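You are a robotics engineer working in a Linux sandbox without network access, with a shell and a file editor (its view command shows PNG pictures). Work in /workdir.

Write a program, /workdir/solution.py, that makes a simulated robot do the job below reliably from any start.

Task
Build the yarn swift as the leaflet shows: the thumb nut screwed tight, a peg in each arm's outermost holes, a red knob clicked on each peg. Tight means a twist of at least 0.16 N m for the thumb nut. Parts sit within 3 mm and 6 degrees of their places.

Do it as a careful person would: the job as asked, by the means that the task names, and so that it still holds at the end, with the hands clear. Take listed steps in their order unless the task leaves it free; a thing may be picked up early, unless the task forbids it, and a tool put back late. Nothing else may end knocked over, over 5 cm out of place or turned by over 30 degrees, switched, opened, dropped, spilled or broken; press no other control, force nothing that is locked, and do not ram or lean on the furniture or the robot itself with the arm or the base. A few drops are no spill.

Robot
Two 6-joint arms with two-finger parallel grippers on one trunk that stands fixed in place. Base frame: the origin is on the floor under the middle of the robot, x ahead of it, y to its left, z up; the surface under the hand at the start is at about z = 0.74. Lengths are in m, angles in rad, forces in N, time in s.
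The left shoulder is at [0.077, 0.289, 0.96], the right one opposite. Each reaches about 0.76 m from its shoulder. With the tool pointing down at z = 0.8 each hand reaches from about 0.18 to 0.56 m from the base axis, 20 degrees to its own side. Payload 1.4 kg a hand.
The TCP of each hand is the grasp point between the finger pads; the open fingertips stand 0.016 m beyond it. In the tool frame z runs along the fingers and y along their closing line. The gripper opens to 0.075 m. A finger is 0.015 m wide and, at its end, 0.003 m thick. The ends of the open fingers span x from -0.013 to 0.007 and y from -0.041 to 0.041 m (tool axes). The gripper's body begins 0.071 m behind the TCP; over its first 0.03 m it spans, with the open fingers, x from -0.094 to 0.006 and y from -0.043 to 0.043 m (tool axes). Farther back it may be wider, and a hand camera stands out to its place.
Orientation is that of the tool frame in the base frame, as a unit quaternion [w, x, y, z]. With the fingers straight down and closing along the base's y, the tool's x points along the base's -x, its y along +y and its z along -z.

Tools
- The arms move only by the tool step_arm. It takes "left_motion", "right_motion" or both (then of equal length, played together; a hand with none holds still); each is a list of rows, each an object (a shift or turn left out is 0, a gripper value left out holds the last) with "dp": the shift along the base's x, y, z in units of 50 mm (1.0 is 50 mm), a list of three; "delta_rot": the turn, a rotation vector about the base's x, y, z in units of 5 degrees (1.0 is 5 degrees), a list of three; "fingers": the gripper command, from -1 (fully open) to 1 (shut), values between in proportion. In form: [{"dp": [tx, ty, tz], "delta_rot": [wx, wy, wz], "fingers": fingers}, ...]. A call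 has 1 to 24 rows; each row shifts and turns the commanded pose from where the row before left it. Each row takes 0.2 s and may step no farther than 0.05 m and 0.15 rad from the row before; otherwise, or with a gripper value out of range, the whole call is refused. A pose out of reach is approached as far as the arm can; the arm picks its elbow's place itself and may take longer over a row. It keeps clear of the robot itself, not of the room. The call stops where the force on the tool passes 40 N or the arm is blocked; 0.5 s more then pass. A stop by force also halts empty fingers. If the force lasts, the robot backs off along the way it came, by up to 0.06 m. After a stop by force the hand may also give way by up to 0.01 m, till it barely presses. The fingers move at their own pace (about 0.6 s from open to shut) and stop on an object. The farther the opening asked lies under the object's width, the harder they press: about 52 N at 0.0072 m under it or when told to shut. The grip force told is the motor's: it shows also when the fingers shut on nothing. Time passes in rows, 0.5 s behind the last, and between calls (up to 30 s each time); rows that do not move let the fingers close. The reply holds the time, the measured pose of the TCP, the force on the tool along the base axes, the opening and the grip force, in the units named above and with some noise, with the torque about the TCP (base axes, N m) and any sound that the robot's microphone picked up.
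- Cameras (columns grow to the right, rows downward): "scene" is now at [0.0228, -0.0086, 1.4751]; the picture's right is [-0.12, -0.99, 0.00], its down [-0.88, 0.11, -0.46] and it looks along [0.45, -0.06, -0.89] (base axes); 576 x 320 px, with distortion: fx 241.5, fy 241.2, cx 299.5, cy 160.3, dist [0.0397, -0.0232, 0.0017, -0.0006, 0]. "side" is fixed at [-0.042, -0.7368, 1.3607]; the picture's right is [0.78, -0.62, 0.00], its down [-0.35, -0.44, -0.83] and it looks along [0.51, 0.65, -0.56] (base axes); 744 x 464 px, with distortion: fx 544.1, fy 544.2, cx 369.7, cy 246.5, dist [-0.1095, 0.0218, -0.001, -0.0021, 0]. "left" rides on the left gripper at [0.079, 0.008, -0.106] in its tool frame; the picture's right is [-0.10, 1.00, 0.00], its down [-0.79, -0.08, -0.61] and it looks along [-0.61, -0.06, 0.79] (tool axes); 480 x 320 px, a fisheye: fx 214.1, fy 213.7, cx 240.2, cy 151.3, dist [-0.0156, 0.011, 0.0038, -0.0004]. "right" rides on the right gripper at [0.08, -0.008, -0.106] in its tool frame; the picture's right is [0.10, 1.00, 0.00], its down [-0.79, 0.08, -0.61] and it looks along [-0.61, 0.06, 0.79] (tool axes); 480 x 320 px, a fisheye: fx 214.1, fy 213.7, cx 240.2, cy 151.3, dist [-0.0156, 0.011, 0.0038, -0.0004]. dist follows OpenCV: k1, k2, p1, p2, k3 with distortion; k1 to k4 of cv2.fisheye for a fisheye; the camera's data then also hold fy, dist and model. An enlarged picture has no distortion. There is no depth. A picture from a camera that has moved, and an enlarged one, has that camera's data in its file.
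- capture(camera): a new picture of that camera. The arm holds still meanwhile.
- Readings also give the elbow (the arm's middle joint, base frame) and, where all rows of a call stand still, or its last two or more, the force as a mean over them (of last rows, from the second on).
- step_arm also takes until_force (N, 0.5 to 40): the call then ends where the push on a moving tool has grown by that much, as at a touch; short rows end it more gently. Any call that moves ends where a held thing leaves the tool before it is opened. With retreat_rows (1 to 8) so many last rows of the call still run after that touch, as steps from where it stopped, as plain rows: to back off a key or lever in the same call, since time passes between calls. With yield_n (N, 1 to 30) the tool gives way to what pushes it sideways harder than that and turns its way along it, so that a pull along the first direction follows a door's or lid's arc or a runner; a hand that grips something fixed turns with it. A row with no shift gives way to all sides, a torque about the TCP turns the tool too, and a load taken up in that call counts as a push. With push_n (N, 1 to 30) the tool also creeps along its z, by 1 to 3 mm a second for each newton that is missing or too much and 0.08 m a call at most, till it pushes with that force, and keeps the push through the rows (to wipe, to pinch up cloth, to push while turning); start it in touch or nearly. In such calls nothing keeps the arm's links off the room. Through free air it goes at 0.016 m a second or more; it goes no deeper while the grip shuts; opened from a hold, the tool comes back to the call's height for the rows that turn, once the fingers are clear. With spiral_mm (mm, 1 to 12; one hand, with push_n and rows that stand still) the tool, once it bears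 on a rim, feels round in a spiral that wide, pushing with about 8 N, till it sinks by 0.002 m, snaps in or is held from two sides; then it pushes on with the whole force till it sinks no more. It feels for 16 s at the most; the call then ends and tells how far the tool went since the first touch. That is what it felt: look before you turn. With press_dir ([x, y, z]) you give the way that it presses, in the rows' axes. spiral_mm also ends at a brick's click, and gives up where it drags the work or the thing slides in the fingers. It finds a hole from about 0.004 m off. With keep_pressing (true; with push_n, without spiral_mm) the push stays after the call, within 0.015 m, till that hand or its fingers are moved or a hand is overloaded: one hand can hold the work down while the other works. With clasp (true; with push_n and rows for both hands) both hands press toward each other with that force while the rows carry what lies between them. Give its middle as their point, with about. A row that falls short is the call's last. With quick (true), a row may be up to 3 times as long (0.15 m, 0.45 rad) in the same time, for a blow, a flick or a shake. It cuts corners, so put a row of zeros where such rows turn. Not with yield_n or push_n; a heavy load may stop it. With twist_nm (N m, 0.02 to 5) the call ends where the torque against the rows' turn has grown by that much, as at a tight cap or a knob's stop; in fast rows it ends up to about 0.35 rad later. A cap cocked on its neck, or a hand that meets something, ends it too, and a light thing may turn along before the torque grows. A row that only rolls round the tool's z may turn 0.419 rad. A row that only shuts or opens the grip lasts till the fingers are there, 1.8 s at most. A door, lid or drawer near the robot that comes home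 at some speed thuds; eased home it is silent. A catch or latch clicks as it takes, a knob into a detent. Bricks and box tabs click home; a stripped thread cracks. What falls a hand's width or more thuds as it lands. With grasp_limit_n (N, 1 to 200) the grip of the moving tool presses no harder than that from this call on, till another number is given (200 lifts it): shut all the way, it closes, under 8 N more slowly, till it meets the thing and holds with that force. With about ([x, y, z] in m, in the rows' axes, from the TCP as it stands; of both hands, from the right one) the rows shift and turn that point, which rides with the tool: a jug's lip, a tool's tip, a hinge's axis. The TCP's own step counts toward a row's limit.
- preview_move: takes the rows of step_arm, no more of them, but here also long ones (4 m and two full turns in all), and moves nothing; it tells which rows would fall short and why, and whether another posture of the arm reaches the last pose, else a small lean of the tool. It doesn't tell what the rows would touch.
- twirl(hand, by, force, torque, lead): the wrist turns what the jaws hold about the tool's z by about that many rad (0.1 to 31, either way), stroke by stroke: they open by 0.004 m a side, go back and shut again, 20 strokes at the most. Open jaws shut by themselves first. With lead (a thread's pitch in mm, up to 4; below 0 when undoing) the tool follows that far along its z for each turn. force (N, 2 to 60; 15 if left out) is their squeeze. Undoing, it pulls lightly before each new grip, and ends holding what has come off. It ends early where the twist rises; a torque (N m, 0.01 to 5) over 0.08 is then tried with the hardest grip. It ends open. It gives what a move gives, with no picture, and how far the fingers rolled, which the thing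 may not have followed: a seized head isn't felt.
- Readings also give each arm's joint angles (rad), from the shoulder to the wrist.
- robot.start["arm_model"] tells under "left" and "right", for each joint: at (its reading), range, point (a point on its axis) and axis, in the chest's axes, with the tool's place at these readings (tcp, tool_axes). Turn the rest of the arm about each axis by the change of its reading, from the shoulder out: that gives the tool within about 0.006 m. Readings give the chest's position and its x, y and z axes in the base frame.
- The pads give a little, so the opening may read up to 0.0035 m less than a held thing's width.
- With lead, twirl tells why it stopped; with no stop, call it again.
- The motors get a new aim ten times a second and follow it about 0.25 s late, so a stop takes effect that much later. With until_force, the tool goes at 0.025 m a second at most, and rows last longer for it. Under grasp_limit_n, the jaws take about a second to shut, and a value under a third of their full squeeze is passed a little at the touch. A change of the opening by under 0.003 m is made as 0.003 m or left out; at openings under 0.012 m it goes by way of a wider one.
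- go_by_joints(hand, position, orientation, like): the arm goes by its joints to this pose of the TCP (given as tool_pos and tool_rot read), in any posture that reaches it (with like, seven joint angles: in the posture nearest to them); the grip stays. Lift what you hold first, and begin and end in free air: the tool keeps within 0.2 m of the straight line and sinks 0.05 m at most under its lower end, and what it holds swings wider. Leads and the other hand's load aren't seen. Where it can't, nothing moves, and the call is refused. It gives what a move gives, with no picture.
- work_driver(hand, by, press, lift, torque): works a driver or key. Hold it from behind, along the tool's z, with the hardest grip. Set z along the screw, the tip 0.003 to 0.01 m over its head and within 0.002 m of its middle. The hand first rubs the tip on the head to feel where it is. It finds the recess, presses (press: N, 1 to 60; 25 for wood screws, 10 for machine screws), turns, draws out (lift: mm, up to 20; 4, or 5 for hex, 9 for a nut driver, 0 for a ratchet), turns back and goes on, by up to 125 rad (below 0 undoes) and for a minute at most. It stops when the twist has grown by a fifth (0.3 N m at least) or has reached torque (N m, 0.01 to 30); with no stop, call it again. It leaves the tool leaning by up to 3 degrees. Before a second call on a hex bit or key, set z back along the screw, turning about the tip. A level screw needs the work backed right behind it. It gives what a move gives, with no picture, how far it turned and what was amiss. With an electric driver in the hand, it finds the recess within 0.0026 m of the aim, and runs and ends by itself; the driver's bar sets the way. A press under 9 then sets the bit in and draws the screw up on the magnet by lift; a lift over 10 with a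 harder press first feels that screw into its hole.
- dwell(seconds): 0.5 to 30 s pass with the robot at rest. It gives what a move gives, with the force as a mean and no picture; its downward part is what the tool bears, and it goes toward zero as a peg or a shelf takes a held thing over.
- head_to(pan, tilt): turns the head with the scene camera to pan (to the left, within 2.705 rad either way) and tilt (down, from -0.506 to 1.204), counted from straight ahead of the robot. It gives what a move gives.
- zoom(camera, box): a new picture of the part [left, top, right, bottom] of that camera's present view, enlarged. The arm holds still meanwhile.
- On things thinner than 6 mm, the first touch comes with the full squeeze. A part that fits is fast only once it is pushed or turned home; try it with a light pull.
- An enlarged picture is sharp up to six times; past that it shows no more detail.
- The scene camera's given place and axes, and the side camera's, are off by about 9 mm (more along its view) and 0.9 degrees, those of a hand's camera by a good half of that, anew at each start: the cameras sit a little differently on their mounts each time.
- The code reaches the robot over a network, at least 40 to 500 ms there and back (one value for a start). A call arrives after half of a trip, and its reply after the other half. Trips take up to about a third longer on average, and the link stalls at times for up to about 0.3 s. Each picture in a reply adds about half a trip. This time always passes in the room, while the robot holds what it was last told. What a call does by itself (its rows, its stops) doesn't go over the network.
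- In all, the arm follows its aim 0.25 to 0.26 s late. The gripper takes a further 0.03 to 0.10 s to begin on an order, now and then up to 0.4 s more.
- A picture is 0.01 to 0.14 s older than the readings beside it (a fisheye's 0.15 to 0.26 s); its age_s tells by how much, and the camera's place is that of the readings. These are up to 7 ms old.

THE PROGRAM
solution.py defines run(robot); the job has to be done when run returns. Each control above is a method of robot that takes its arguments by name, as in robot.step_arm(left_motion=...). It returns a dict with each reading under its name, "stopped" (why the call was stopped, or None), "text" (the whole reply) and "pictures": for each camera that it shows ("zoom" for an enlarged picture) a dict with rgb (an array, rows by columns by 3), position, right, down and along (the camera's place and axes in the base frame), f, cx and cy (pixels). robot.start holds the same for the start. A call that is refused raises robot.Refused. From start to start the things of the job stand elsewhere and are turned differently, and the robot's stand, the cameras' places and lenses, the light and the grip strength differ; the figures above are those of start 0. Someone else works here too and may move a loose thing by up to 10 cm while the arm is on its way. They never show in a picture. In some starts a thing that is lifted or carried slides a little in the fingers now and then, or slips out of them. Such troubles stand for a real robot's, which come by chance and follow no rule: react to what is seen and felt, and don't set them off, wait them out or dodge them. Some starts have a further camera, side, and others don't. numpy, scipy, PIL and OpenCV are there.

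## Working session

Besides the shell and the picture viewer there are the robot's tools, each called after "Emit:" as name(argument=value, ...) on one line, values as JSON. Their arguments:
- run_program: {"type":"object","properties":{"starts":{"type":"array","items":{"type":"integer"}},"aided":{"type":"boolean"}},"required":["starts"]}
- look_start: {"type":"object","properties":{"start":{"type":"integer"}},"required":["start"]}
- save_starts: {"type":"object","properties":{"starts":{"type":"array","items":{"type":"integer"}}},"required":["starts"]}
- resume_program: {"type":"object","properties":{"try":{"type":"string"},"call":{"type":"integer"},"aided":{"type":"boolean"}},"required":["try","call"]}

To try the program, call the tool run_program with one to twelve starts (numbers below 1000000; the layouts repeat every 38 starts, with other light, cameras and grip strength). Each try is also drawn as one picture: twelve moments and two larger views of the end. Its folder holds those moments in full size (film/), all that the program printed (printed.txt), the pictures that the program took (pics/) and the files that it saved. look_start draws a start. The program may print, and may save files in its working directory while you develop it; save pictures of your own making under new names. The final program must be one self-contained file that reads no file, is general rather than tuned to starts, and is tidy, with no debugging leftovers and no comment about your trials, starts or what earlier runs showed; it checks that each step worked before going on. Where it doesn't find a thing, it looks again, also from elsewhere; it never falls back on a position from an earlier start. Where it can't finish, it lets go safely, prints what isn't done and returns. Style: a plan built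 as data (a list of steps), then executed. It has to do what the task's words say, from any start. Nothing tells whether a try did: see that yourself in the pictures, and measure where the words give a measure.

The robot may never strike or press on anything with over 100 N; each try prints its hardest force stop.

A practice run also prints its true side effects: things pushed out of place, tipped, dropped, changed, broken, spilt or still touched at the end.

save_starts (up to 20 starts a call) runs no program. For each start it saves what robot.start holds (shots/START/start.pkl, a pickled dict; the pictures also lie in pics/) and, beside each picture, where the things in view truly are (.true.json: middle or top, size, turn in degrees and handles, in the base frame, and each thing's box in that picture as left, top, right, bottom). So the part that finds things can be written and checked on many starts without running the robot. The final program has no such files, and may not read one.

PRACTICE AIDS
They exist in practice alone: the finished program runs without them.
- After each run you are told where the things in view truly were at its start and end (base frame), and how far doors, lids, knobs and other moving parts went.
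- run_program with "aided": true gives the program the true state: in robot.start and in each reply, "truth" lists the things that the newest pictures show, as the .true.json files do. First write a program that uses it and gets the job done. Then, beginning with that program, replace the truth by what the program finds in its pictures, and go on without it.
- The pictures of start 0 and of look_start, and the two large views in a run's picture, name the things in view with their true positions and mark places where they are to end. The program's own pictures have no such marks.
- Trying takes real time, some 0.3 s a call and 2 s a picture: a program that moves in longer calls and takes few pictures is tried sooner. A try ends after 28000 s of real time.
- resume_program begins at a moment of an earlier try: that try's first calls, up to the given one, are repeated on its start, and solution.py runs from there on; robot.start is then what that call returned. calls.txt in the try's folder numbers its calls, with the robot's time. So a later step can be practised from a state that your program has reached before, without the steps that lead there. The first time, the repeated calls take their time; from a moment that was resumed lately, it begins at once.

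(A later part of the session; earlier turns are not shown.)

```bash
cd /workdir && cat src/d_arm.py src/e_find.py
```

```text
# --------------------------------------------------------------------------- the arms

FRICTION = np.array([7, 26, 18, 22, 18, 18]) * 1e-3      # how far a moving joint trails its aim
LAG = np.array([-FRICTION, FRICTION])                    # the same, going either way
SCATTER = np.array([1.5, 4, 4, 3, 3, 4]) * 1e-3          # how much a joint's stop scatters
STIFFNESS = np.array([80, 80, 80, 10, 10, 10])           # N m for each rad that a joint trails
OPEN = 0.075


class Setback(Exception):
    """A step did not go as it should."""


class Chain:
    """The six joints of one arm."""

    def __init__(self, model, chest):
        used = [k for k, (low, high) in enumerate(model["range"]) if high > low]
        self.home = np.array(model["at"])[used]
        self.low, self.high = np.array(model["range"])[used].T
        self.points = apply(chest, np.array(model["point"])[used])
        self.axes = unit(np.array(model["axis"])[used] @ chest[:3, :3].T)
        self.tool = chest @ pose(model["tcp"], squared(np.array(model["tool_axes"]).T))
        upper, fore = unit(np.diff(self.points[1:4], axis=0))
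        self.low[1:3] = -0.2, self.home[2] - np.arccos(upper @ fore) + 0.1

    def forward(self, q):
        """Tool poses and Jacobians for rows of joint angles."""
        q = np.atleast_2d(q)
        T = np.tile(np.eye(4), (len(q), 1, 1))
        axes, points = np.zeros((2, len(q), 6, 3))
        for k, (axis, point) in enumerate(zip(self.axes, self.points)):
            axes[:, k], points[:, k] = T[:, :3, :3] @ axis, T[:, :3, :3] @ point + T[:, :3, 3]
            step = np.tile(np.eye(4), (len(q), 1, 1))
            step[:, :3, :3] = Rotation.from_rotvec((q[:, k:k + 1] - self.home[k]) * axis).as_matrix()
            step[:, :3, 3] = point - step[:, :3, :3] @ point
            T = T @ step
        T = T @ self.tool
        J = np.concatenate([np.cross(axes, T[:, None, :3, 3] - points), axes], 2)
        return T, J.transpose(0, 2, 1)

    def solve(self, goals, seed=None, offset=0.0):
        """Readings for tool poses, and how far each stays from its limits (-1: no reach)."""
        goals = np.reshape(goals, (-1, 4, 4))
        q = np.tile(self.home if seed is None else seed, (len(goals), 1))
        if seed is None:
            q[:, 0] += (self.bearing(goals[:, :3, 3]) - self.bearing(self.points[3])) * self.axes[0, 2]
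            q[:, 5] = 0
        for _ in range(25):
            T, J = self.forward(q + offset)
            error = pose_errors(goals, T)
            if np.abs(error).max() < 2e-5:
                break
            Jt = J.transpose(0, 2, 1)
            step = (Jt @ np.linalg.solve(J @ Jt + 2e-5 * np.eye(6), error[..., None]))[..., 0]
            q = np.clip(q + step / np.maximum(1, np.abs(step).max(1, keepdims=True) / 0.5),
                        self.low, self.high)
        margin = np.minimum(q - self.low, self.high - q).min(1)
        return q, np.where(np.abs(error).max(1) < 1e-3, margin, -1.0)

    def bearing(self, points):
        away = np.asarray(points)[..., :2] - self.points[0, :2]
        return np.arctan2(away[..., 1], away[..., 0])

    def distance(self, point):
        return np.linalg.norm((point - self.points[0])[..., :2], axis=-1)


class Arm:
    """One arm: its readings, what they are off by, and moves that allow for friction.

    Joint angles are always those that are read; poses are always true ones.
    """

    def __init__(self, robot, hand):
        start = robot.start
        chest = pose(start["chest position"], squared(np.array(start["chest axes"]).T))
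        self.robot, self.hand, self.chain = robot, hand, Chain(start["arm_model"][hand], chest)
        self.q, self.load, self.lag = self.chain.home, None, LAG
        self.side, self.error, self.heard, self.shut = np.sign(self.chain.points[0, 1]), np.zeros(12), "", False
        self.goal, self.shunned = None, []                # where it went last, and where things went wrong
        self.doubt = np.diag(np.r_[0.02, 0.02, 0.03, [0.05] * 3, 0.012, 0.012, 0.004, [0.01] * 3] ** 2)
        self.note(start)
        self.aim, self.adrift, self.looked, self.calibrated = self.q.copy(), False, None, False
        self.lens = View(start["pictures"][hand])
        self.mount = inv(self.reading) @ self.lens.T

    def note(self, reply):
        w, *xyz = reply[self.hand + "_tool_rot"]
        self.reading = pose(reply[self.hand + "_tool_pos"], Rotation.from_quat([*xyz, w]).as_matrix())
        self.q = self.chain.solve(self.reading, self.q)[0][0]
        self.opening, self.twist = reply[self.hand + "_opening"], reply[self.hand + "_torque"][2]
        self.heard += str(reply.get("heard") or "")
        return reply

    def forward(self, q):
        T, J = self.chain.forward(q + self.error[:6])
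        return nudged(T, self.error[6:]), J

    def solve(self, goals, seed=None):
        return self.chain.solve(nudged(np.reshape(goals, (-1, 4, 4)), -self.error[6:]), seed,
                                self.error[:6])

    @property
    def T(self):
        return self.forward(self.q)[0][0]

    def since_look(self):
        """How far the joints have gone since the hand was last seen, at most 1; 4 before that."""
        return 4.0 if self.looked is None else min(1.0, np.abs(self.q - self.looked).max())

    def correct(self, T):
        """Shares what the tool is seen to be off by between the joints and a local remainder."""
        moved = min(1.0, self.since_look())
        self.doubt[6:, 6:] += spread(0.5 + 2 * moved, 0.1 + 0.4 * moved)
        poses, J = self.forward(self.q)
        H = np.c_[J[0], np.eye(6)]
        gain = self.doubt @ H.T @ np.linalg.inv(H @ self.doubt @ H.T)
        self.doubt -= gain @ H @ self.doubt
        for _ in range(2):
            self.error += gain @ pose_errors(T[None], self.T[None])[0]
        self.looked = self.q.copy()

    def rows(self, aims, grip=None):
        """Rows that take the commanded pose through these joint angles."""
        poses = self.chain.forward(np.vstack([self.aim, aims]))[0]
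        rows = []
        for step in pose_errors(poses[1:], poses[:-1]):
            count = int(max(np.linalg.norm(step[:3]) / 0.049, np.linalg.norm(step[3:]) / 0.148)) + 1
            row = {"dp": (step[:3] / count / 0.05).tolist(),
                   "delta_rot": (step[3:] / count / (5 * DEG)).tolist()}
            if grip is not None:
                row["fingers"] = float(np.clip(1 - 2 * grip / OPEN, -1, 1))
            rows += [row] * count
        return rows

    def send(self, aims, grip=None, **options):
        aims = np.clip(aims, self.chain.low - 0.02, self.chain.high - 0.004)
        rows = self.rows(aims, grip)
        self.aim, self.shut = aims[-1].copy(), self.shut if grip is None else grip == 0
        for first in range(0, len(rows), 24):
            reply = self.note(self.robot.step_arm(
                **{self.hand + "_motion": rows[first:first + 24]}, **options))
            if reply["stopped"] or any(key.startswith(self.hand + " hand out") for key in reply):
                self.aim, self.adrift = self.q.copy(), True
                break
        if self.load is not None and self.opening < 0.006:
            kind, self.load = self.load.kind, None
            raise Setback(f"the {kind} has left the fingers")
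        return reply

    def allowance(self, way):
        """How far ahead to aim joints that go down (-1), stand (0) or go up (1)."""
        return np.choose(way + 1, [self.lag[0], self.lag.mean(0), self.lag[1]])

    def follow(self, path, grip=None, free=True, push=0.0, **options):
        """Goes through joint angles, each joint aimed ahead by what its friction takes,
        and by what makes the tool press down with the force push.

        After a move in free air, what is left over goes into the next moves' allowance.
        """
        last, way, aims = self.q.copy(), np.zeros(6, int), []
        for q in path:
            moves = np.abs(q - last) > 1e-3
            way[moves], last[moves] = np.sign(q - last)[moves], q[moves]
            aims.append(last + self.allowance(way))
        aims = list(aims - np.reshape(push, (-1, 1)) * self.forward(np.array(path))[1][:, 2] / STIFFNESS)
        adrift, self.adrift = self.adrift, False
        reply = self.send(aims + aims[-1:] * 2, grip, **options)
        if free and not self.adrift:
            if adrift:
                self.aim += self.q - last
            else:
                share = np.array([(way < 0) * 0.7 + (way > 0) * 0.3, (way > 0) * 0.7 + (way < 0) * 0.3])
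                self.lag = np.clip(self.lag + share * np.clip(last - self.q, -0.03, 0.03), LAG - 0.03, LAG + 0.03)
        self.adrift |= adrift and not free
        return reply

    def press(self, force):
        """Pushes from where the tool stands; what gives way takes about 1 N a mm off the force."""
        give = force @ self.forward(self.q)[1][0][:3] / STIFFNESS
        aim = self.q + give + self.allowance((np.sign(give) * (np.abs(give) > 0.004)).astype(int))
        return self.send([self.aim + (aim - self.aim) * t for t in (1 / 3, 2 / 3, 1, 1)])

    def relax(self):
        return self.follow([self.q], free=False)

    def rungs(self, q, count):
        """Joint angles that lift the tool from q in steps of 2 cm; it leans where a joint ends."""
        found, weights = [q], np.array([1, 1, 1, 0.15, 0.15, 0.15])[:, None]
        for _ in range(count):
            A = np.vstack([weights * self.forward(q)[1][0], 0.01 * np.eye(6)])
            room = np.minimum(self.chain.low + 0.07 - q, -1e-6), np.maximum(self.chain.high - 0.07 - q, 1e-6)
            q = q + lsq_linear(A, np.r_[0.02 * Z, np.zeros(9)], room).x
            found.append(q)
        return found

    def line(self, *goals, pace=0.03):
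        """Joint angles along straight lines through tool poses."""
        poses = [self.T]
        for goal in goals:
            T, error = poses[-1], pose_errors(goal[None], poses[-1][None])[0]
            count = int(max(np.linalg.norm(error[:3]), 0.3 * np.linalg.norm(error[3:])) / pace) + 1
            poses += [nudged(T, error * t / count) for t in range(1, count + 1)]
        q, margin = self.solve(poses[1:], self.q)
        if margin.min() < 0:
            raise Setback(f"the {self.hand} hand does not reach that far")
        return q

    def sweep(self, *corners, pace=0.04):
        """Joint angles, a row's length apart, along straight lines through the corners."""
        path = [self.q]
        for corner in corners:
            q = path[-1]
            poses = self.chain.forward(q + np.linspace(0, 1, 9)[:, None] * (corner - q))[0]
            steps = pose_errors(poses[1:], poses[:-1])
            count = int(8 * max(np.linalg.norm(steps[:, :3], axis=1).max(),
                                0.29 * np.linalg.norm(steps[:, 3:], axis=1).max()) / pace) + 1
            path += [q + (corner - q) * t / count for t in range(1, count + 1)]
        return np.array(path[1:])

    def move(self, *goals, pace=0.03, **options):
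        return self.follow(self.line(*goals, pace=pace), **options)

    def grip(self, opening, **options):
        return self.send([self.aim], opening, **options)

    def trim(self, goal, point, slack, rounds=6):
        """Nudges those joints that best bring a point of the tool to its place at the goal.

        slack holds, as rows, shifts and turns of about the size that may be left over.
        Gives what is left over in those units.
        """
        weight, at, lag = np.linalg.inv(slack).T, pose(point), self.lag
        for attempt in range(rounds + 1):
            T, J = (a[0] for a in self.forward(self.q))
            J[:3] += np.cross(J[3:].T, T[:3, :3] @ point).T
            A, error = weight @ J, weight @ pose_errors((goal @ at)[None], (T @ at)[None])[0]
            if np.abs(error).max() < 1 or attempt == rounds:
                break
            choices = []
            for chosen in map(np.array, itertools.product((False, True), repeat=6)):
                if chosen.any():
                    step = np.zeros(6)
                    step[chosen] = np.linalg.lstsq(A[:, chosen], error, rcond=None)[0]
                    scatter = ((A * SCATTER)[:, chosen] ** 2).sum() * (0.3 if attempt < rounds - 3 else 1)
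                    choices.append((((error - A @ step) ** 2).sum() + 0.3 * np.abs(step / 0.05).sum()
                                    + scatter, step))
            cost, step = min(choices, key=lambda choice: choice[0])
            if cost > error @ error:
                break
            self.follow([self.q + step])
        if np.abs(error).max() > 2:                       # held up by something else than friction
            self.lag = lag
        return np.abs(error).max()


# --------------------------------------------------------------------------- finding the parts

CELL = 2 * MM                                             # the grid of a view from above
GRID = np.mgrid[-0.22:0.24:CELL, -0.5:0.5:CELL, 0:1].transpose(1, 2, 3, 0)[:, :, 0]
BARS = ("foot", "cross foot", "lower arm", "upper arm")
ALIKE = (BARS, ("washer",), ("peg",), ("knob",), ("spacer", "nut"))
TOPPLED = pose(R=turn(Y * np.pi / 2))


def on_top(T, shift=4.0, yaw=3.0):
    """How the pose of a thing on a level top may differ from T."""
    return carry_over(spread([shift, shift, 0.02], [0.01, 0.01, yaw]), pose(R=T[:3, :3]))


def rests(kind, x, y, yaw, lying):
    """Poses, in the board's frame, in which a loose part can lie with its middle over a point."""
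    radius, height = extent(kind)
    out = np.r_[[x, y] - np.clip([x, y], *MAT.T * MM), 0]
    off, centred = np.linalg.norm(out), pose(-Z * height / 2)
    held = [T for T in FIXTURES.get(kind, []) if np.hypot(*(T[:2, 3] - (x, y))) < 0.012]
    if held or kind == "peg" and not lying:
        return held
    if lying:
        return [flat(x, y, radius - STEP * MM * (off > 0), yaw) @ TOPPLED @ centred]
    poses = [flat(x, y, 0, yaw)] * bool(off < 0.004 or kind in BARS and off < radius)
    poses += [flat(x, y, -STEP * MM, yaw)] * bool(off > radius - 0.004)
    if 0 < off < radius + 0.004 and kind not in BARS:
        leans = np.arange(10, 37) * DEG
        beyond = (STEP * MM / np.sin(leans) - radius) * np.cos(leans)
        k = np.abs(beyond + height / 2 * np.sin(leans) - off).argmin()
        z = height / 2 * np.cos(leans[k]) - beyond[k] * np.tan(leans[k])
        poses.append(pose((x, y, z), turn(np.cross(Z, unit(out)) * leans[k])) @ centred)
    return poses


def favour(tones, stuff, behind):
    """How much more like a stuff colours are than like what else would show there."""
    misfits = [np.min([np.linalg.norm((tones - looks[k]) * [1, 1, 0.6], axis=-1) for looks in PALETTE], 0)
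               for k in (behind, stuff)]
    return np.subtract(*np.minimum(misfits, 0.45)) * (behind != STUFF.index("unknown"))


def find_board(sight):
    """The pose of the board that best covers the green in the first view."""
    view, cell = sight.views[0], 4 * MM
    grid = np.mgrid[0:0.9:cell, -0.8:0.8:cell, TOP:TOP + 1].transpose(1, 2, 3, 0)[:, :, 0]
    uv = view.project(apply(inv(sight.C), grid))
    green = (read(view.green, uv) - 0.02) * view.shows(uv)
    plan = np.mgrid[-0.32:0.321:cell, -0.48:0.481:cell, 0:1].transpose(1, 2, 3, 0)[:, :, 0]
    best = (0.2, None)
    for yaw in np.arange(-20, 21) * DEG:
        xy = (plan @ turn(Z * yaw))[..., :2] / MM
        on_mat, on_rack = (((xy > part[:, 0]) & (xy < part[:, 1])).all(-1) for part in (MAT, RACK))
        score = cv2.filter2D(green, -1, (on_mat - 2.0 * on_rack) / on_mat.sum(),
                             borderType=cv2.BORDER_CONSTANT)
        if score.max() > best[0]:
            best = (score.max(), flat(*grid[np.unravel_index(score.argmax(), score.shape)], yaw))
    return best[1]


class Search:
    """Looks for parts in what a sight shows beyond the bodies that are known, other than
    where phantoms turned out not to be."""

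    def __init__(self, sight, bodies, phantoms=()):
        self.sight, self.bodies, self.board, self.phantoms = sight, list(bodies), bodies[0], phantoms

    def spots(self, kind, lying, count):
        """The places and yaws where a part's top view best matches the pictures."""
        radius, height = extent(kind)
        stance = pose(Z * radius) @ TOPPLED @ pose(-Z * height / 2) if lying else pose()
        half = 0.19 if kind in BARS else 0.05
        plan = np.mgrid[-half:half + 1e-6:CELL, -half:half + 1e-6:CELL, -3:-2].reshape(3, -1).T
        depth, stuffs, _ = cast([(Body(kind, pose()), pose(-3 * Z) @ stance)], unit(plan))
        P = apply(inv(self.sight.C) @ self.board.T,
                  GRID + Z * (3 - np.median(depth[np.isfinite(depth)])))
        depth, behind, _ = (a.reshape(P.shape[:2]) for a in cast(
            self.sight.place(self.bodies), unit(P.reshape(-1, 3))))
        tones, seen = np.zeros(P.shape, np.float32), np.zeros(P.shape[:2], bool)
        for view in self.sight.views:
            uv = view.project(P)
            shown = view.shows(uv) & (P[..., 2] > 0.02)
            tones[shown], seen[shown] = read(view.tones, uv)[shown], True
        seen &= depth > np.linalg.norm(P, axis=-1) - 0.004
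        side = int(np.sqrt(len(plan)))
        layers = [(favour(tones, stuff, behind) * seen,
                   np.float32(stuffs == stuff).reshape(side, side) * (3 if STUFF[stuff] == "hole" else 1))
                  for stuff in set(stuffs) - {STUFF.index("unknown")}]
        yaws = (np.arange(0, 180, 3) if kind in BARS else np.arange(0, 360, 15) if lying else [0])
        scores = np.zeros((len(yaws), *seen.shape), np.float32)
        for score, yaw in zip(scores, yaws):
            spin = cv2.getRotationMatrix2D((side // 2, side // 2), float(yaw), 1)
            for gain, mask in layers:
                score += cv2.filter2D(gain, -1, cv2.warpAffine(mask, spin, (side, side)),
                                      borderType=cv2.BORDER_CONSTANT)
        score, found = scores.max(0), []
        for _ in range(count):
            k = np.unravel_index(score.argmax(), score.shape)
            yaw = yaws[scores[(slice(None), *k)].argmax()] * DEG
            found.append((*GRID[k][:2], yaw, lying))
            away = np.abs((GRID - GRID[k]) @ turn(Z * yaw))
            score[(away[..., 0] < (half if kind in BARS else 1.5 * radius)) & (away[..., 1] < 1.5 * radius)] = -np.inf
        return found

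    def gain(self, body):
        """By how much the colours are better explained with the body: summed over its
        area in square mm, and on average."""
        M = self.sight.frame(body) @ body.T
        corners = apply(M, np.vstack([solid.corners for solid in body.solids]))
        view = max(self.sight.views, key=lambda v: v.f[0] * v.shows(v.project(corners)).mean() ** 3)
        low, high = (np.clip(f(view.project(corners), 0), 0, view.size) for f in (np.min, np.max))
        step = max(1, np.sqrt(np.prod(high - low) / 8000))
        uv = np.mgrid[low[0]:high[0] + 1:step, low[1]:high[1] + 1:step].reshape(2, -1).T
        uv = uv[view.shows(uv, 0)]
        if len(uv) < 20:
            return 0.0, 0.0
        rays = view.rays(uv)
        depth, stuff, _ = cast([(body, M)], rays)
        far, behind, _ = cast(self.sight.place([b for b in self.bodies if b is not body]), rays)
        tones = read(view.tones, uv[None])[0]
        shown = depth < far - 0.001
        gains = favour(tones, stuff, behind)[shown]
        return gains @ (step * depth[shown] / view.f[0] / MM) ** 2, gains.sum() / max(len(gains), 20)

    def trial(self, kind, T):
        """A part fitted to the pictures from a pose in the board's frame."""
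        T = self.board.T @ T
        body = Body(kind, T, on_top(T))
        self.sight.fit(self.bodies + [body], [body], (6, 4, 3), camera=False, only=[body])
        body.total, body.mean = self.gain(body)
        body.merit = body.total * (0.3 + body.support) * (0.75 if tilt_of(T) > 1 else 1)
        return body

    def resettle(self, body):
        """The best of the ways in which a part can rest about where it seems to be."""
        for _ in range(2):
            T = inv(self.board.T) @ body.T
            x, y, _ = apply(inv(self.board.T), body.middle)
            yaw = np.arctan2(T[1, 2], T[0, 2])
            ways = [(yaw, False)] + [(yaw, True), (yaw + np.pi, True)] * body.lying
            poses = [rest for way in ways for rest in rests(body.kind, x, y, *way)]
            body = max([self.trial(body.kind, T) for T in poses], key=lambda b: b.merit, default=body)
        return body

    def find(self, kinds, sure=0.55):
        """As many of these kinds of parts as the pictures show with that much support."""
        known = len(self.bodies)
        for group in ALIKE:
            wanted = [kind for kind in kinds if kind in group]
            self.accept([self.trial(kind, T) for kind in set(wanted)
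                         for T in FIXTURES.get(kind, [])], wanted, sure)
            while wanted and self.accept(self.trials(wanted), wanted, sure):
                pass
        return self.bodies[known:]

    def trials(self, wanted):
        found = []
        for kind in sorted(set(wanted)):
            for lying in [False] * (kind != "peg") + [True] * (kind not in BARS + ("washer",)):
                found += [self.trial(kind, T) for spot in self.spots(kind, lying, len(wanted) + 2)
                          for T in rests(kind, *spot)]
        return [b if b.kind in BARS else self.resettle(b) for b in found if b.merit > 15]

    def accept(self, trials, wanted, sure):
        count = len(wanted)
        for body in sorted(trials, key=lambda b: -b.merit):
            if (body.kind in wanted and body.support > sure
                    and not any(other.kind == body.kind and np.linalg.norm(other.middle - body.middle) < 0.015
                                for other in self.phantoms)
                    and self.gain(body)[0] > max(0.7 * body.total, 15)):
                wanted.remove(body.kind)
                self.bodies.append(body)
        return len(wanted) < count
```

```bash
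cd /workdir && cat src/f_bench.py
```

```text
# --------------------------------------------------------------------------- looking

KIT = [*BARS, "spacer", "washer", "nut"] + ["peg", "knob"] * 4
# kind: what it goes on, its height there, and how far over that it meets bolt, hole or pin
FITS = {"cross foot": ("foot", 0.0, 0.081), "spacer": ("foot", 0.018, 0.072),
        "washer": ("foot", 0.052, 0.038), "lower arm": ("foot", 0.058, 0.032),
        "upper arm": ("lower arm", 0.0, 0.023), "nut": ("foot", 0.0845, 0.0055),
        "peg": ("arms", 0.003, 0.015), "knob": ("peg", 0.082, 0.007)}
LAPPED = ("cross foot", "upper arm")                      # these drop into their base's notch
PADS = np.array([-1, 0, 9]) * MM                          # the middle of the pads, in the tool's axes
IN_HAND = spread([1, 0.5, 1], [0.7, 3, 0.7])               # how a part may sit between the fingers
PLAY = {"lower arm": spread(0.4, [2, 2, 3]), "upper arm": spread(0.3, 0.7),     # and on its base
        "peg": spread([0.3, 0.3, 1], [1.2, 1.2, 0.1]), "nut": spread([0.4, 0.4, 1.5], 0.1)}


def zoom_box(lens, P, magnify):
    """The part of a camera's view around a point given in its axes."""
    half = (np.full(2, lens.size[1]) if lens.fisheye else lens.size) / 2 / magnify
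    middle = np.clip(lens.project(P), half, lens.size - half)
    return [int(round(v)) for v in (*(middle - half), *(middle + half))]


class Bench:
    """What is known of the things on the table, and the ways to look at them."""

    def __init__(self, robot):
        self.robot = robot
        self.arms = [Arm(robot, hand) for hand in ("left", "right")]
        self.bodies, self.phantoms = [], []
        self.platform, self.trunk = Body("platform", pose()), Body("trunk", pose())
        self.head_error = pose()

    def all(self, kind):
        return [body for body in self.bodies if body.kind == kind]

    def one(self, kind):
        if not self.all(kind):
            raise Setback(f"the {kind} is not to be seen")
        return self.all(kind)[0]

    def built(self, kind):
        return [body for body in self.all(kind) if body.base is not None]

    def loose(self, kind):
        return [body for body in self.all(kind) if body.base is None]

    def seats(self, kind):
        """The empty seats for a kind of part, each as its base and its pose on that."""
        on, z, _ = FITS[kind]
        if kind == "peg":
            seats = [(bar, flat(side * HOLES[-1] * MM, 0, z)) for bar in self.swift()[1:] for side in (1, -1)]
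        elif kind == "knob":
            seats = [(peg, flat(0, 0, z)) for peg in self.built("peg")]
        else:
            yaws = range(0, 180, 15) if kind == "lower arm" else [90 * (kind in LAPPED)]
            seats = [(self.one(on), flat(0, 0, z, yaw * DEG)) for yaw in yaws]
        return [(base, seat) for base, seat in seats if not any(
            rider.kind == kind and np.linalg.norm((rider.home - seat)[:2, 3]) < 0.01 for rider in base.riders)]

    def swift(self):
        """The parts of the swift that can move against each other or the board."""
        return self.all("foot") + self.built("lower arm") + self.built("upper arm")

    def missing(self):
        """The kinds of the parts that are neither on the table nor in a hand."""
        known = self.bodies + [arm.load for arm in self.arms if arm.load]
        return list((Counter(KIT) - Counter(body.kind for body in known)).elements())

    def forget(self, body):
        self.bodies = [other for other in self.bodies if other not in body.family]
        body.mount(None)

    def distrust(self, body):
        self.forget(body)
        self.phantoms.append(body)

    def around(self, arm=None):
        hand = [gripper(arm.opening + 0.001 * arm.shut)] + [arm.load] * bool(arm.load) if arm else []
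        return self.bodies + [self.platform] + hand

    def seek(self, sight, bodies, body, span):
        """Searches about for a body that has moved. Feet and arms share the bolt but turn apart."""
        if body.carried:
            sight.seek(body, bodies, Y, PADS, np.arange(-72, 73, 4) * DEG, 0.014)
            if tilt_of(inv(body.home) @ body.T) > 10 * DEG:
                body.home = body.T
            return
        rotors = self.built("lower arm") if body in self.swift() else []
        for rotor in rotors:
            rotor.mount(None)
        turns = np.arange(-45, 46, 1.5) * DEG if body.kind in BARS else np.zeros(1)
        sight.seek(body, bodies, Z, body.p, turns, span, max(0.003, span / 20))
        for rotor in rotors:
            foot = self.one("foot")
            foot.place(shifted(foot.T, (body.p - foot.p) * [1, 1, 0]))
            rotor.mount(foot, flat(0, 0, rotor.p[2] - foot.p[2], yaw_of(rotor.T) - yaw_of(foot.T)))

    def adjust(self, sight, bodies, free, span=0.021):
        """Fits the camera and the free bodies; searches about for those that do not agree."""
        def fit():
            for body in free:
                body.cov = (body.slack * (carry_over(IN_HAND, body.T) + spread([0, 0, 3], 0)) if body.carried
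                            else PLAY[body.kind] if body.base else on_top(body.T))
            return sight.fit(bodies, free, (7, 5, 4, 3, 3), only=[b for b in bodies if b.kind != "gripper"])

        agreement, swift = fit(), self.swift()
        for body in sorted(free, key=lambda b: b not in swift[1:]):
            group = [b for b in body.family if body in swift[1:] or not set(b.chain) & set(swift[1:])]
            support = sum(b.support * b.seen for b in group) / max(sum(b.seen for b in group), 1)
            if sum(b.seen for b in group) < 20 or support > 0.5 + 0.1 * body.carried or body.base and body not in swift[:2]:
                continue
            camera, states = sight.C, [dict(vars(b)) for b in bodies]
            self.seek(sight, bodies, body, span)
            again = fit()
            if sum((b.support - support - 0.1) * b.seen for b in group) > 0:
                agreement = again
            else:
                sight.C = camera
                for other, state in zip(bodies, states):
                    vars(other).update(state)
        return agreement

    def overview(self):
        """Pictures of the head's camera: the whole, and each half of the board enlarged."""
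        view = View(self.robot.capture(camera="scene")["pictures"]["scene"])
        sight = Sight([view], view.T @ self.head_error, spread(9, 1))
        board = self.bodies[0].T if self.bodies else find_board(sight)
        if board is None:
            raise Setback("the board is not to be seen")
        for side in (1, -1):
            corners = list(itertools.product((-0.2, 0.21), (-0.04 * side, 0.46 * side), (0, 0.04)))
            uv = view.project(apply(inv(sight.C) @ board, corners))
            part = zoom_box(view, view.rays([(uv.min(0) + uv.max(0)) / 2])[0],
                            max(1.5, (view.size / np.ptp(uv, axis=0)).min()))
            sight.views.append(View(self.robot.zoom(camera="scene", box=part)["pictures"]["zoom"]))
        if not self.bodies:
            first = [Body("board", board)]
            first += Search(sight, first + [self.platform]).find(BARS, 0.35)
            for body in first:
                body.cov = on_top(body.T, 15, 2)
            if sight.fit(first + [self.platform], first, (8, 6, 4, 3, 3)) < 0.45:
                raise Setback("the board does not look as it should")
            self.bodies, self.head_error = first[:1], inv(view.T) @ sight.C
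        return sight

    def shoot(self, arm, close=None, wide=True, magnify=2.0):
        """Takes the hand camera's whole view and one enlarged around a point in the room."""
        views = []
        if wide:
            views.append(View(self.robot.capture(camera=arm.hand)["pictures"][arm.hand]))
        if close is not None:
            part = zoom_box(arm.lens, apply(inv(arm.T @ arm.mount), close), magnify)
            views.append(View(self.robot.zoom(camera=arm.hand, box=part)["pictures"]["zoom"]))
        moved = arm.since_look()
        return Sight(views, arm.T @ arm.mount, spread(1 + 4 * moved, 0.3 + 1.5 * moved), arm.mount)

    def orient(self, arm, sight):
        """Finds where the camera stands from the room's edges in its whole view."""
        bodies, guess, tries = self.around(arm), sight.C, []
        for span in (max(2 * np.sqrt(sight.cov[3, 3]), 2 * DEG), 7 * DEG, 12 * DEG):
            sight.C = guess
            sight.aim(bodies, span)
            tries.append((sight.fit(bodies, (), (9, 6, 4), only=self.bodies, start=guess), sight.C))
            if tries[-1][0] > 0.45:
                break
        sight.C = max(tries, key=lambda t: t[0])[1]

    def look(self, arm, close=None, free=(), wide=False):
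        """Fits the hand's pose and that of the free bodies to new pictures of its camera."""
        far = arm.since_look() > 0.15
        sight, bodies = self.shoot(arm, close, wide or far or close is None), self.around(arm)
        if far:
            self.orient(arm, sight)
        if arm.load in free and (wide or far):
            sight.seek(arm.load, bodies, Y, PADS, np.arange(-8, 9, 4) * DEG, 0.012)
        if self.adjust(sight, bodies, list(free)) < 0.2:
            raise Setback(f"the {arm.hand} camera does not show what it should")
        arm.correct(sight.C @ inv(arm.mount))
        return sight

    def cross_look(self, arm, other, base):
        """Settles, from the other hand's camera, what a hand's own cannot tell: how far off
        the part in that hand is, compared with the base that it is to go on."""
        part, hand = arm.load, Body("gripper", arm.T)
        ray = np.r_[unit((inv(part.T) @ arm.mount)[:3, 3]), 0, 0, 0]
        twin = Body(part.kind, arm.T @ part.T, np.outer(ray, ray) * (4 * MM) ** 2
                    + carry_over(spread(0.5, [0.5, 4, 0.5]), pose(R=part.T[:3, :3])))
        hand.solids = hand_solids(arm.opening)
        sight = self.shoot(other, twin.p, False, min(6, 11 * np.linalg.norm(twin.p - other.T[:3, 3]) + 0.5))
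        sight.cov, bodies = spread(3, 0.3), self.around(other) + [hand, twin]
        sight.aim(bodies, 0.8 * DEG)
        sight.fit(bodies, [twin], (10, 7, 5, 4, 3, 3), only=[base, twin])
        if all(body.support > 0.55 and body.seen > 8 for body in (base, twin)):
            part.T = part.home = inv(arm.T) @ twin.T
            part.slack = 0.1

    def calibrate(self, arm):
        """Finds how the camera sits on its hand, from the fingers in its view."""
        sight = self.shoot(arm, apply(arm.T, [0, 0, -0.005]), magnify=1.6)
        self.orient(arm, sight)
        hand = gripper(arm.opening)
        sight.seek(hand, self.bodies + [hand], Z, PADS, np.zeros(1), 0.016)
        sight.fit(self.bodies + [hand], [hand], (8, 6, 4, 3, 2), camera=False, only=[hand])
        if hand.support < 0.45:
            raise Setback(f"the {arm.hand} camera does not show its fingers")
        sight.mount = arm.mount = inv(hand.T) @ arm.mount
        arm.correct(sight.C @ inv(arm.mount))
        return sight

    def inspect(self, arm, part):
        """Looks at a loose part from close by, and finds it anew if it is not where it was."""
        before = part.T
        sight = self.look(arm, part.middle, [part], wide=True)
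        search = Search(sight, [body for body in self.around(arm) if body is not part])
        best = search.trial(part.kind, inv(search.board.T) @ part.T)
        if part.kind not in BARS:
            best = search.resettle(best)
            if best.support < 0.4 or best.total < 15:
                best = max([best] + search.trials([part.kind]), key=lambda body: body.merit)
        elif best.support < 0.85:
            best = max([best] + search.trials([part.kind]), key=lambda bar: bar.support * min(bar.seen, 150))
        if best.support < 0.25 or best.total < 10:
            self.distrust(part)
            raise Setback(f"the {part.kind} is not where it was")
        part.T = spun_like(best.T, before, np.pi if part.kind in BARS else 1e-9)
```

```bash
cd /workdir && cat src/g_hands.py
```

```text
# --------------------------------------------------------------------------- choosing grasps

DOWN = np.diag([-1.0, 1.0, -1.0])
PARK = (0.26, 0.37, 1.01)
# where a hand looks from, in the board's frame: x, y to its own side, and its turn inward
VANTAGES = ((-0.1, 0.22, 70), (-0.1, 0.08, 20), (-0.08, 0.33, 0), (-0.02, 0.25, -50))
LOOKOUTS = ((0.33, 0.3, 1.01), (0.36, 0.37, 1.01), (0.3, 0.39, 1.01), (0.43, 0.39, 1.01), (0.35, 0.24, 1.03))
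# kind: width between the fingers, height of the fingertips over the part's underside
GRIPS = {**{kind: (0.030, 0.003) for kind in BARS}, "spacer": (0.040, 0.003), "washer": (0.034, 0.0015),
         "nut": (0.027, 0.005), "peg": (0.014, 0.045), "knob": (0.024, 0.0025)}
GAPE = 0.016                                              # room round a part between the open fingers
HOVER = pose(-Z * 0.05)                                   # from a grasp back to where the hand looks at it
Plan = namedtuple("Plan", "cost arm part stance at seat put", defaults=[None] * 6)


def grasp(kind, pitch, along=0.0):
    """The tool's pose in a part's frame; a pitch above zero leans the wrist back."""
    height = GRIPS[kind][1] + 0.007 * (np.cos(pitch) + abs(np.sin(pitch)))
    return pose((along, 0, height), turn(-Y * pitch) @ DOWN) @ pose(-PADS)


@functools.cache
def grasps(kind, askew):
    """Costs of the ways to hold a kind of part, and these ways."""
    if kind in BARS:
        offsets = {"foot": (38, 55, -38), "lower arm": (25, 35, -25, -35, -45)}.get(kind, (28, 38, -38, -48))
        ways = [(0.002 * pitch ** 2 + 0.02 * abs(along) + (along < 0), grasp(kind, pitch * DEG, along * MM))
                for pitch in range(-8, 33, 8) for along in offsets]
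    else:
        ways = [(0.002 * (pitch - 8) ** 2 + 1.5 * (abs(pitch) > 40), grasp(kind, pitch * DEG))
                for pitch in range(-44, 45, 8)]
        ways += [(0.08 * pitch + 0.2 * back, grasp(kind, side * pitch * DEG, -side * back * MM))
                 for pitch in range(52, 93, 5) for side in (1, -1) if askew
                 for back in ((4.5,) if kind == "peg" else (0, 3.5))]
    if kind == "washer":                                  # on its post it can be taken deeper
        ways += [(cost - 1.5, shifted(T, -Z * 0.004)) for cost, T in ways]
    part = Room([Body(kind, pose())])
    ways = [way for way in ways if part.gap(SHAPES["gripper"] + SHAPES["camera"], way[1]) > 0.004]
    return tuple(map(np.array, zip(*ways)))


def spins(kind):
    """The turns about its own z that leave a part looking the same."""
    return [flat(0, 0, 0, yaw) for yaw in np.arange(0, 360, 180 if kind in BARS else 15) * DEG]


def strain(arm, poses):
    """How awkward each tool pose is for an arm; inf where it is out of reach."""
    costs = np.full(poses.shape[:-2], np.inf)
    likely = (poses[..., 2, 2] < -0.4) & (arm.chain.distance(poses[..., :3, 3]) < 0.75)
    if likely.any():
        q, margin = arm.solve(poses[likely])
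        room = np.maximum(np.minimum(q - arm.chain.low, arm.chain.high - q), 0.01)
        cost = 0.1 * q[:, 5] ** 2 + (0.05 / room).sum(1) + 0.3 / room[:, 2]
        cost += sum(3 * np.exp(-((q - bad) ** 2).sum(1) / 0.1) for bad in arm.shunned)
        cost[(margin < 0.06) | (room[:, 2] < 0.33)] = np.inf
        read_poses = arm.chain.forward(q)[0]
        for k in np.flatnonzero(np.isfinite(cost) & (read_poses[:, 0, 3] < 0.33)):
            if (SHAPES["platform"][0].gap(apply(read_poses[k], HAND_POINTS)) < PLATFORM_GAP).any():
                cost[k] = np.inf
        costs[likely] = cost
    return costs


HAND_POINTS = np.vstack([solid.samples[::2] for solid in hand_solids(0.045)])
PLATFORM_GAP = np.where(HAND_POINTS[:, 0] > 0.05, 0.01, 0.021)       # the camera may come closer


@contextlib.contextmanager
def supposing(body, T):
    before = body.T
    body.place(T)
    try:
        yield
    finally:
        body.place(before)


class Hands(Bench):
    """Getting about without touching anything."""

    def room(self, *but, arm=None):
        """What a hand has to keep off; given an arm, the other hand is part of it."""
        things = [body for body in self.around() if body not in but]
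        things += [Body("leaflet", board.T) for board in self.all("board")] + [self.trunk]
        for other in self.arms:
            if arm not in (None, other):
                things.append(Body("gripper", other.T))
                things[-1].solids = hand_solids(other.opening, other.load)
        return Room(things)

    def clutter(self, *but, above=0.003):
        """A function that tells how far points are, seen from above, from what stands on the board."""
        points = np.vstack([solid.samples for solid in self.room(*but).solids])
        tree = cKDTree(points[points[:, 2] > TOP + above, :2])
        return lambda where: tree.query(np.asarray(where)[..., :2])[0]

    def travel(self, arm, goal, grip=None):
        """Goes to a tool pose by a way that is lifted, and bent, just enough to clear everything."""
        q, margin = arm.solve(goal)
        if margin[0] < 0:
            raise Setback(f"the {arm.hand} hand does not reach that far")
        solids, room = hand_solids(max(arm.opening, grip or 0), arm.load), self.room(arm=arm)
        ends, arm.goal = arm.forward(np.array([arm.q, q[0]]))[0], q[0]
        allowed = np.array([room.gap(solids, T) - 0.002 for T in ends])

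        def better(best, corners):
            """Of two ways, the one that lacks the smaller share of the clearance it should have."""
            lack = 0.0
            for T in arm.forward(arm.sweep(*corners, arm.goal, pace=0.015))[0]:
                away = np.linalg.norm(ends[:, :3, 3] - T[:3, 3], axis=1)
                need = min(0.018, *(allowed + 0.2 * np.maximum(away - 0.03, 0)))
                lack = max(lack, (need - room.gap(solids, T, need)) / (max(need, 0) + 0.004))
                if lack >= best[0]:
                    return best
            return lack, corners

        heights, best, chance = ends[:, 2, 3], (np.inf,), np.random.default_rng(len(arm.shunned))
        ladders = [arm.rungs(end, int((heights.max() + 0.22 - z) / 0.02)) for end, z in zip((arm.q, arm.goal), heights)]
        for level in np.arange(heights.min(), heights.max() + 0.2, 0.02):
            if best[0] > 0:
                best = better(best, [rungs[max(0, round((level - z) / 0.02))] for rungs, z in zip(ladders, heights)])
        best = best[0], np.linspace(*best[1], 3)
        for _ in range(300):
            if best[0] > 0.15:
                bend = chance.normal(0, chance.choice([0.04, 0.12]), (3, 6)) * (chance.random((3, 1)) < 0.5)
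                best = better(best, np.clip(best[1] + bend, arm.chain.low + 0.04, arm.chain.high - 0.04))
        if best[0] > 0.6:
            raise Setback(f"the {arm.hand} hand finds no clear way")
        arm.follow(arm.sweep(*best[1], arm.goal), grip)
        if np.linalg.norm(arm.T[:3, 3] - goal[:3, 3]) > 0.025:
            raise Setback(f"the {arm.hand} hand did not arrive")

    def park(self, but=None):
        """Takes the hands out of the way."""
        for arm in self.arms:
            place = np.array((0.36, 0.3, 1.0) if arm.load and arm.load.kind in BARS else PARK) * [1, arm.side, 1]
            if arm is not but and np.linalg.norm(arm.T[:3, 3] - place) > 0.04:
                self.travel(arm, pose(place, turn(Z * arm.chain.bearing(place)) @ DOWN))

    def watcher(self, arm, point):
        """Aims the other hand's camera at a point from the side; gives that hand, if it can."""
        other = self.arms[arm is self.arms[0]]
        ways = np.array([pose(place, turn(Z * (np.arctan2(*(point - place)[1::-1]) + other.side * aside))
                              @ turn(-Y * 20 * DEG) @ DOWN)
                         for place in np.array(LOOKOUTS) * [1, other.side, 1] for aside in (0, 0.35, 0.7)])
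        eyes = (ways @ other.mount)[:, :3, 3]
        alike = unit(eyes - point) @ unit((arm.T @ arm.mount)[:3, 3] - point)
        costs = strain(other, ways) + 5 * np.abs(np.linalg.norm(eyes - point, axis=1) - 0.45) + 3 * alike ** 4
        room, hand = self.room(arm=other), Body("gripper", pose())
        hand.solids = hand_solids(arm.opening)
        for k in np.argsort(costs)[:np.isfinite(costs).sum() * (other.load is None)]:
            hidden = cast([(hand, shifted(arm.T, -eyes[k] - Z * 0.02))], unit(point - eyes[k])[None])[0][0]
            if hidden > np.linalg.norm(point - eyes[k]) - 0.02 and room.gap(hand_solids(OPEN), ways[k], 0.06) > 0.05:
                self.travel(other, ways[k], OPEN)
                self.look(other)
                return other
        return None

    def view_from(self, arm, x, y, inward):
        """Takes an empty hand high over the board and gives what its camera shows."""
        place = apply(self.one("board").T, (x, arm.side * y, 0.18))
        place[0] = max(place[0], 0.3)
        ways = np.array([pose(place, turn(-Z * arm.side * inward * DEG) @ turn(-Y * pitch * DEG) @ DOWN)
                         for pitch in (0, 10, 20, 30)])
        self.park(but=arm)
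        self.travel(arm, ways[np.isfinite(strain(arm, ways)).argmax()], OPEN)
        if arm.calibrated:
            return self.look(arm, place * [1, 1, 0] + Z * TOP, self.swift())
        sight, arm.calibrated = self.calibrate(arm), True
        return sight

    def take_stock(self):
        """Takes the hands away, follows a swift that has moved and forgets parts that are gone."""
        self.park()
        sight = self.overview()
        self.adjust(sight, self.around(), self.swift() + self.built("peg"), 0.11)
        for part in self.bodies[1:]:
            if (part.kind in ("peg", "knob") or not part.base and not part.riders) and part in self.bodies:
                if Search(sight, self.around()).gain(part)[1] < -0.03 and part.support < 0.3:
                    self.forget(part)

    def glean(self, sight, arm, due):
        """Adds the missing parts that a sight shows: in their seats, if they are due, or loose."""
        for kind in (due, "knob") if due else ():
            for base, seat in self.seats(kind):
                if kind in self.missing():
                    part = Search(sight, self.around(arm)).trial(kind, inv(self.bodies[0].T) @ base.T @ seat)
                    if (part.support > 0.65 and part.seen > 10 and part.total > 15
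                            and np.linalg.norm(part.p - (base.T @ seat)[:3, 3]) < 0.005):
                        part.mount(base, spun_like(seat, inv(base.T) @ part.T) if kind == "lower arm" else seat)
                        self.bodies.append(part)
        self.bodies += Search(sight, self.around(arm), self.phantoms).find(self.missing())
        return sight, arm

    def survey(self, due=None):
        """Looks for all parts whose place is not known, from more and more viewpoints."""
        self.park()
        sights = [self.glean(self.overview(), None, due)]
        for vantage, arm in itertools.product(VANTAGES, self.arms):
            if arm.load is None and (self.missing() or not arm.calibrated):
                with contextlib.suppress(Setback):
                    sights.append(self.glean(self.view_from(arm, *vantage), arm, due))
        for (phantoms, sure), (sight, arm) in itertools.product(((self.phantoms, 0.3), ((), 0.5)), sights):
            self.bodies += Search(sight, self.around(arm), phantoms).find(self.missing(), sure)

    @staticmethod
    def first_clear(poses, starts, costs, opening, room):
        """The cheapest of some tool poses that the hand can come to from its start."""
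        solids = hand_solids(opening)
        for k in np.argsort(costs)[:np.isfinite(costs).sum()]:
            way = (starts[k] - poses[k])[:3, 3]
            if all(room.gap(solids, shifted(poses[k], way * t), 0.002) > 0.0012 for t in (0, 0.25, 0.6, 1)):
                return costs[k], k
        return np.inf, 0

    def best_put(self, arm, puts, costs, opening, entry, room):
        """The easiest of some tool poses to come down to from the height entry."""
        starts = nudged(puts, np.r_[Z * (entry + 0.02), 0, 0, 0])
        return self.first_clear(puts, starts, costs + strain(arm, np.array([puts, starts])).sum(0), opening, room)

    @staticmethod
    def places(kind, seats, leans):
        """All poses that put a part on one of the seats: their costs, seats' numbers and poses.

        A part that is laid down had best have its top toward the robot.
        """
        (radius, height), found = extent(kind), []
        for (k, (cost, T)), spin, lean in itertools.product(enumerate(seats), spins(kind), leans):
            sine = np.sin(lean * DEG)
            put = T @ spin @ pose((-height / 2 * sine, 0, radius * abs(sine)), turn(Y * lean * DEG))
            found.append((cost + 0.003 * (abs(lean) - leans[0]) ** 2 + leans[0] / 30 * (1 + put[0, 2]), k, put))
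        return map(np.array, zip(*found))

    @staticmethod
    def stances(part):
        """All poses that a part may be taken to have, and the hand's extra roll: with costs."""
        if part.kind in BARS:
            return [(0.01 * roll ** 2, part.T @ spin,
                     pose(Z * 0.02 * abs(np.sin(roll * DEG)), turn(X * roll * DEG)))
                    for spin in spins(part.kind) for roll in (0, 5, -5, 10, -10, 14, -14, 18, -18)]
        ends, middle = [part.T], Z * extent(part.kind)[1] / 2
        if part.kind == "spacer" and part.lying:
            ends.append(part.T @ turned(pose(), X * np.pi, middle))
        stances = [(0, T @ spin, pose()) for T in ends for spin in spins(part.kind)]
        if part.askew and not part.lying:                 # the closing fingers right it
            stances += [(8 * abs(roll), T, turned(pose(), X * roll, middle)) for _, T, _ in stances
                        for roll in -np.arcsin(T[2, 1]) * np.array([0.5, 1]) if abs(roll) > 5 * DEG]
        return stances

    def choose(self, part, seats, entry, leans=(0,)):
        """The easiest way to take a part and put it on one of the seats, (cost, pose) pairs,
        coming down from the height entry."""
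        best, room, width = Plan(np.inf), self.room(part), GRIPS[part.kind][0]
        above = Room(self.bodies[:1] + [body for body in self.swift()[1:] if body is not part])
        if not seats or above.gap(part.solids, shifted(part.T, Z * (0.066 - extent(part.kind)[1] / 2))) < 0.006:
            return best
        grasp_costs, ways = grasps(part.kind, part.askew)
        place_costs, numbers, places = self.places(part.kind, seats, leans)
        stance_costs, stances, rolls = map(np.array, zip(*self.stances(part)))
        picks = (stances @ rolls)[None] @ ways[:, None]
        for arm in self.arms:
            pick_costs = grasp_costs[:, None] + stance_costs + strain(arm, np.array([picks, picks @ HOVER])).sum(0)
            for g in np.argsort(pick_costs.min(1)):
                if pick_costs[g].min() + place_costs.min() + 0.7 >= best.cost:
                    break
                put_cost, k = self.best_put(arm, places @ ways[g], place_costs, width + 0.012, entry, room)
                if put_cost + pick_costs[g].min() < best.cost:
                    pick_cost, j = self.first_clear(picks[g], picks[g] @ HOVER, pick_costs[g], width + GAPE, room)
                    if put_cost + pick_cost < best.cost:
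                        best = Plan(put_cost + pick_cost, arm, part, stances[j], picks[g, j], numbers[k], places[k])
        return best

    def choose_put(self, arm, seats, entry, leans=(0,)):
        """The easiest pose on one of the seats for the part that a hand holds."""
        costs, numbers, places = self.places(arm.load.kind, seats, leans)
        cost, k = self.best_put(arm, places @ inv(arm.load.T), costs, arm.opening + 0.012, entry, self.room())
        return Plan(cost, arm, arm.load, seat=numbers[k], put=places[k])

    def free_spots(self, part, near):
        """A few places on the board where a part is in nobody's way and easy to take."""
        clutter, board = self.clutter(part), self.one("board").T
        radius = extent(part.kind)[0] + 0.035 * (part.kind == "peg")
        hubs = [foot.p for foot in self.all("foot") if foot is not part]
        length = max(0, np.ptp(np.vstack([solid.corners for solid in part.solids])[:, 0]) / 2 - radius)
        line = np.linspace(-length, length, 13)[:, None] * X
        spots = []
        for x, y, yaw in itertools.product(np.arange(-0.11, 0.15, 0.04), np.arange(-0.36, 0.37, 0.04),
                                           np.arange(0, 180, 15 if part.kind in BARS else 180) * DEG):
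            T = board @ flat(x, y, 0, yaw)
            points, local = apply(T, line), apply(flat(x, y, 0, yaw), line)[:, :2] / MM
            gap = clutter(points).min() - radius
            if gap > 0.014 and T[0, 3] > 0.25 and ((local > MAT[:, 0]) & (local < MAT[:, 1])).all():
                reach = min(arm.chain.distance(T[:3, 3]) for arm in self.arms)
                spots.append((3 * np.linalg.norm(T[:3, 3] - near) + 15 * abs(reach - 0.33)
                              + 100 * max(0, 0.035 - gap)
                              + sum(40 * max(0, 0.23 - np.linalg.norm(T[:3, 3] - hub)) for hub in hubs), T))
        return sorted(spots, key=lambda spot: spot[0])[:12 if part.kind in BARS else 3]
```

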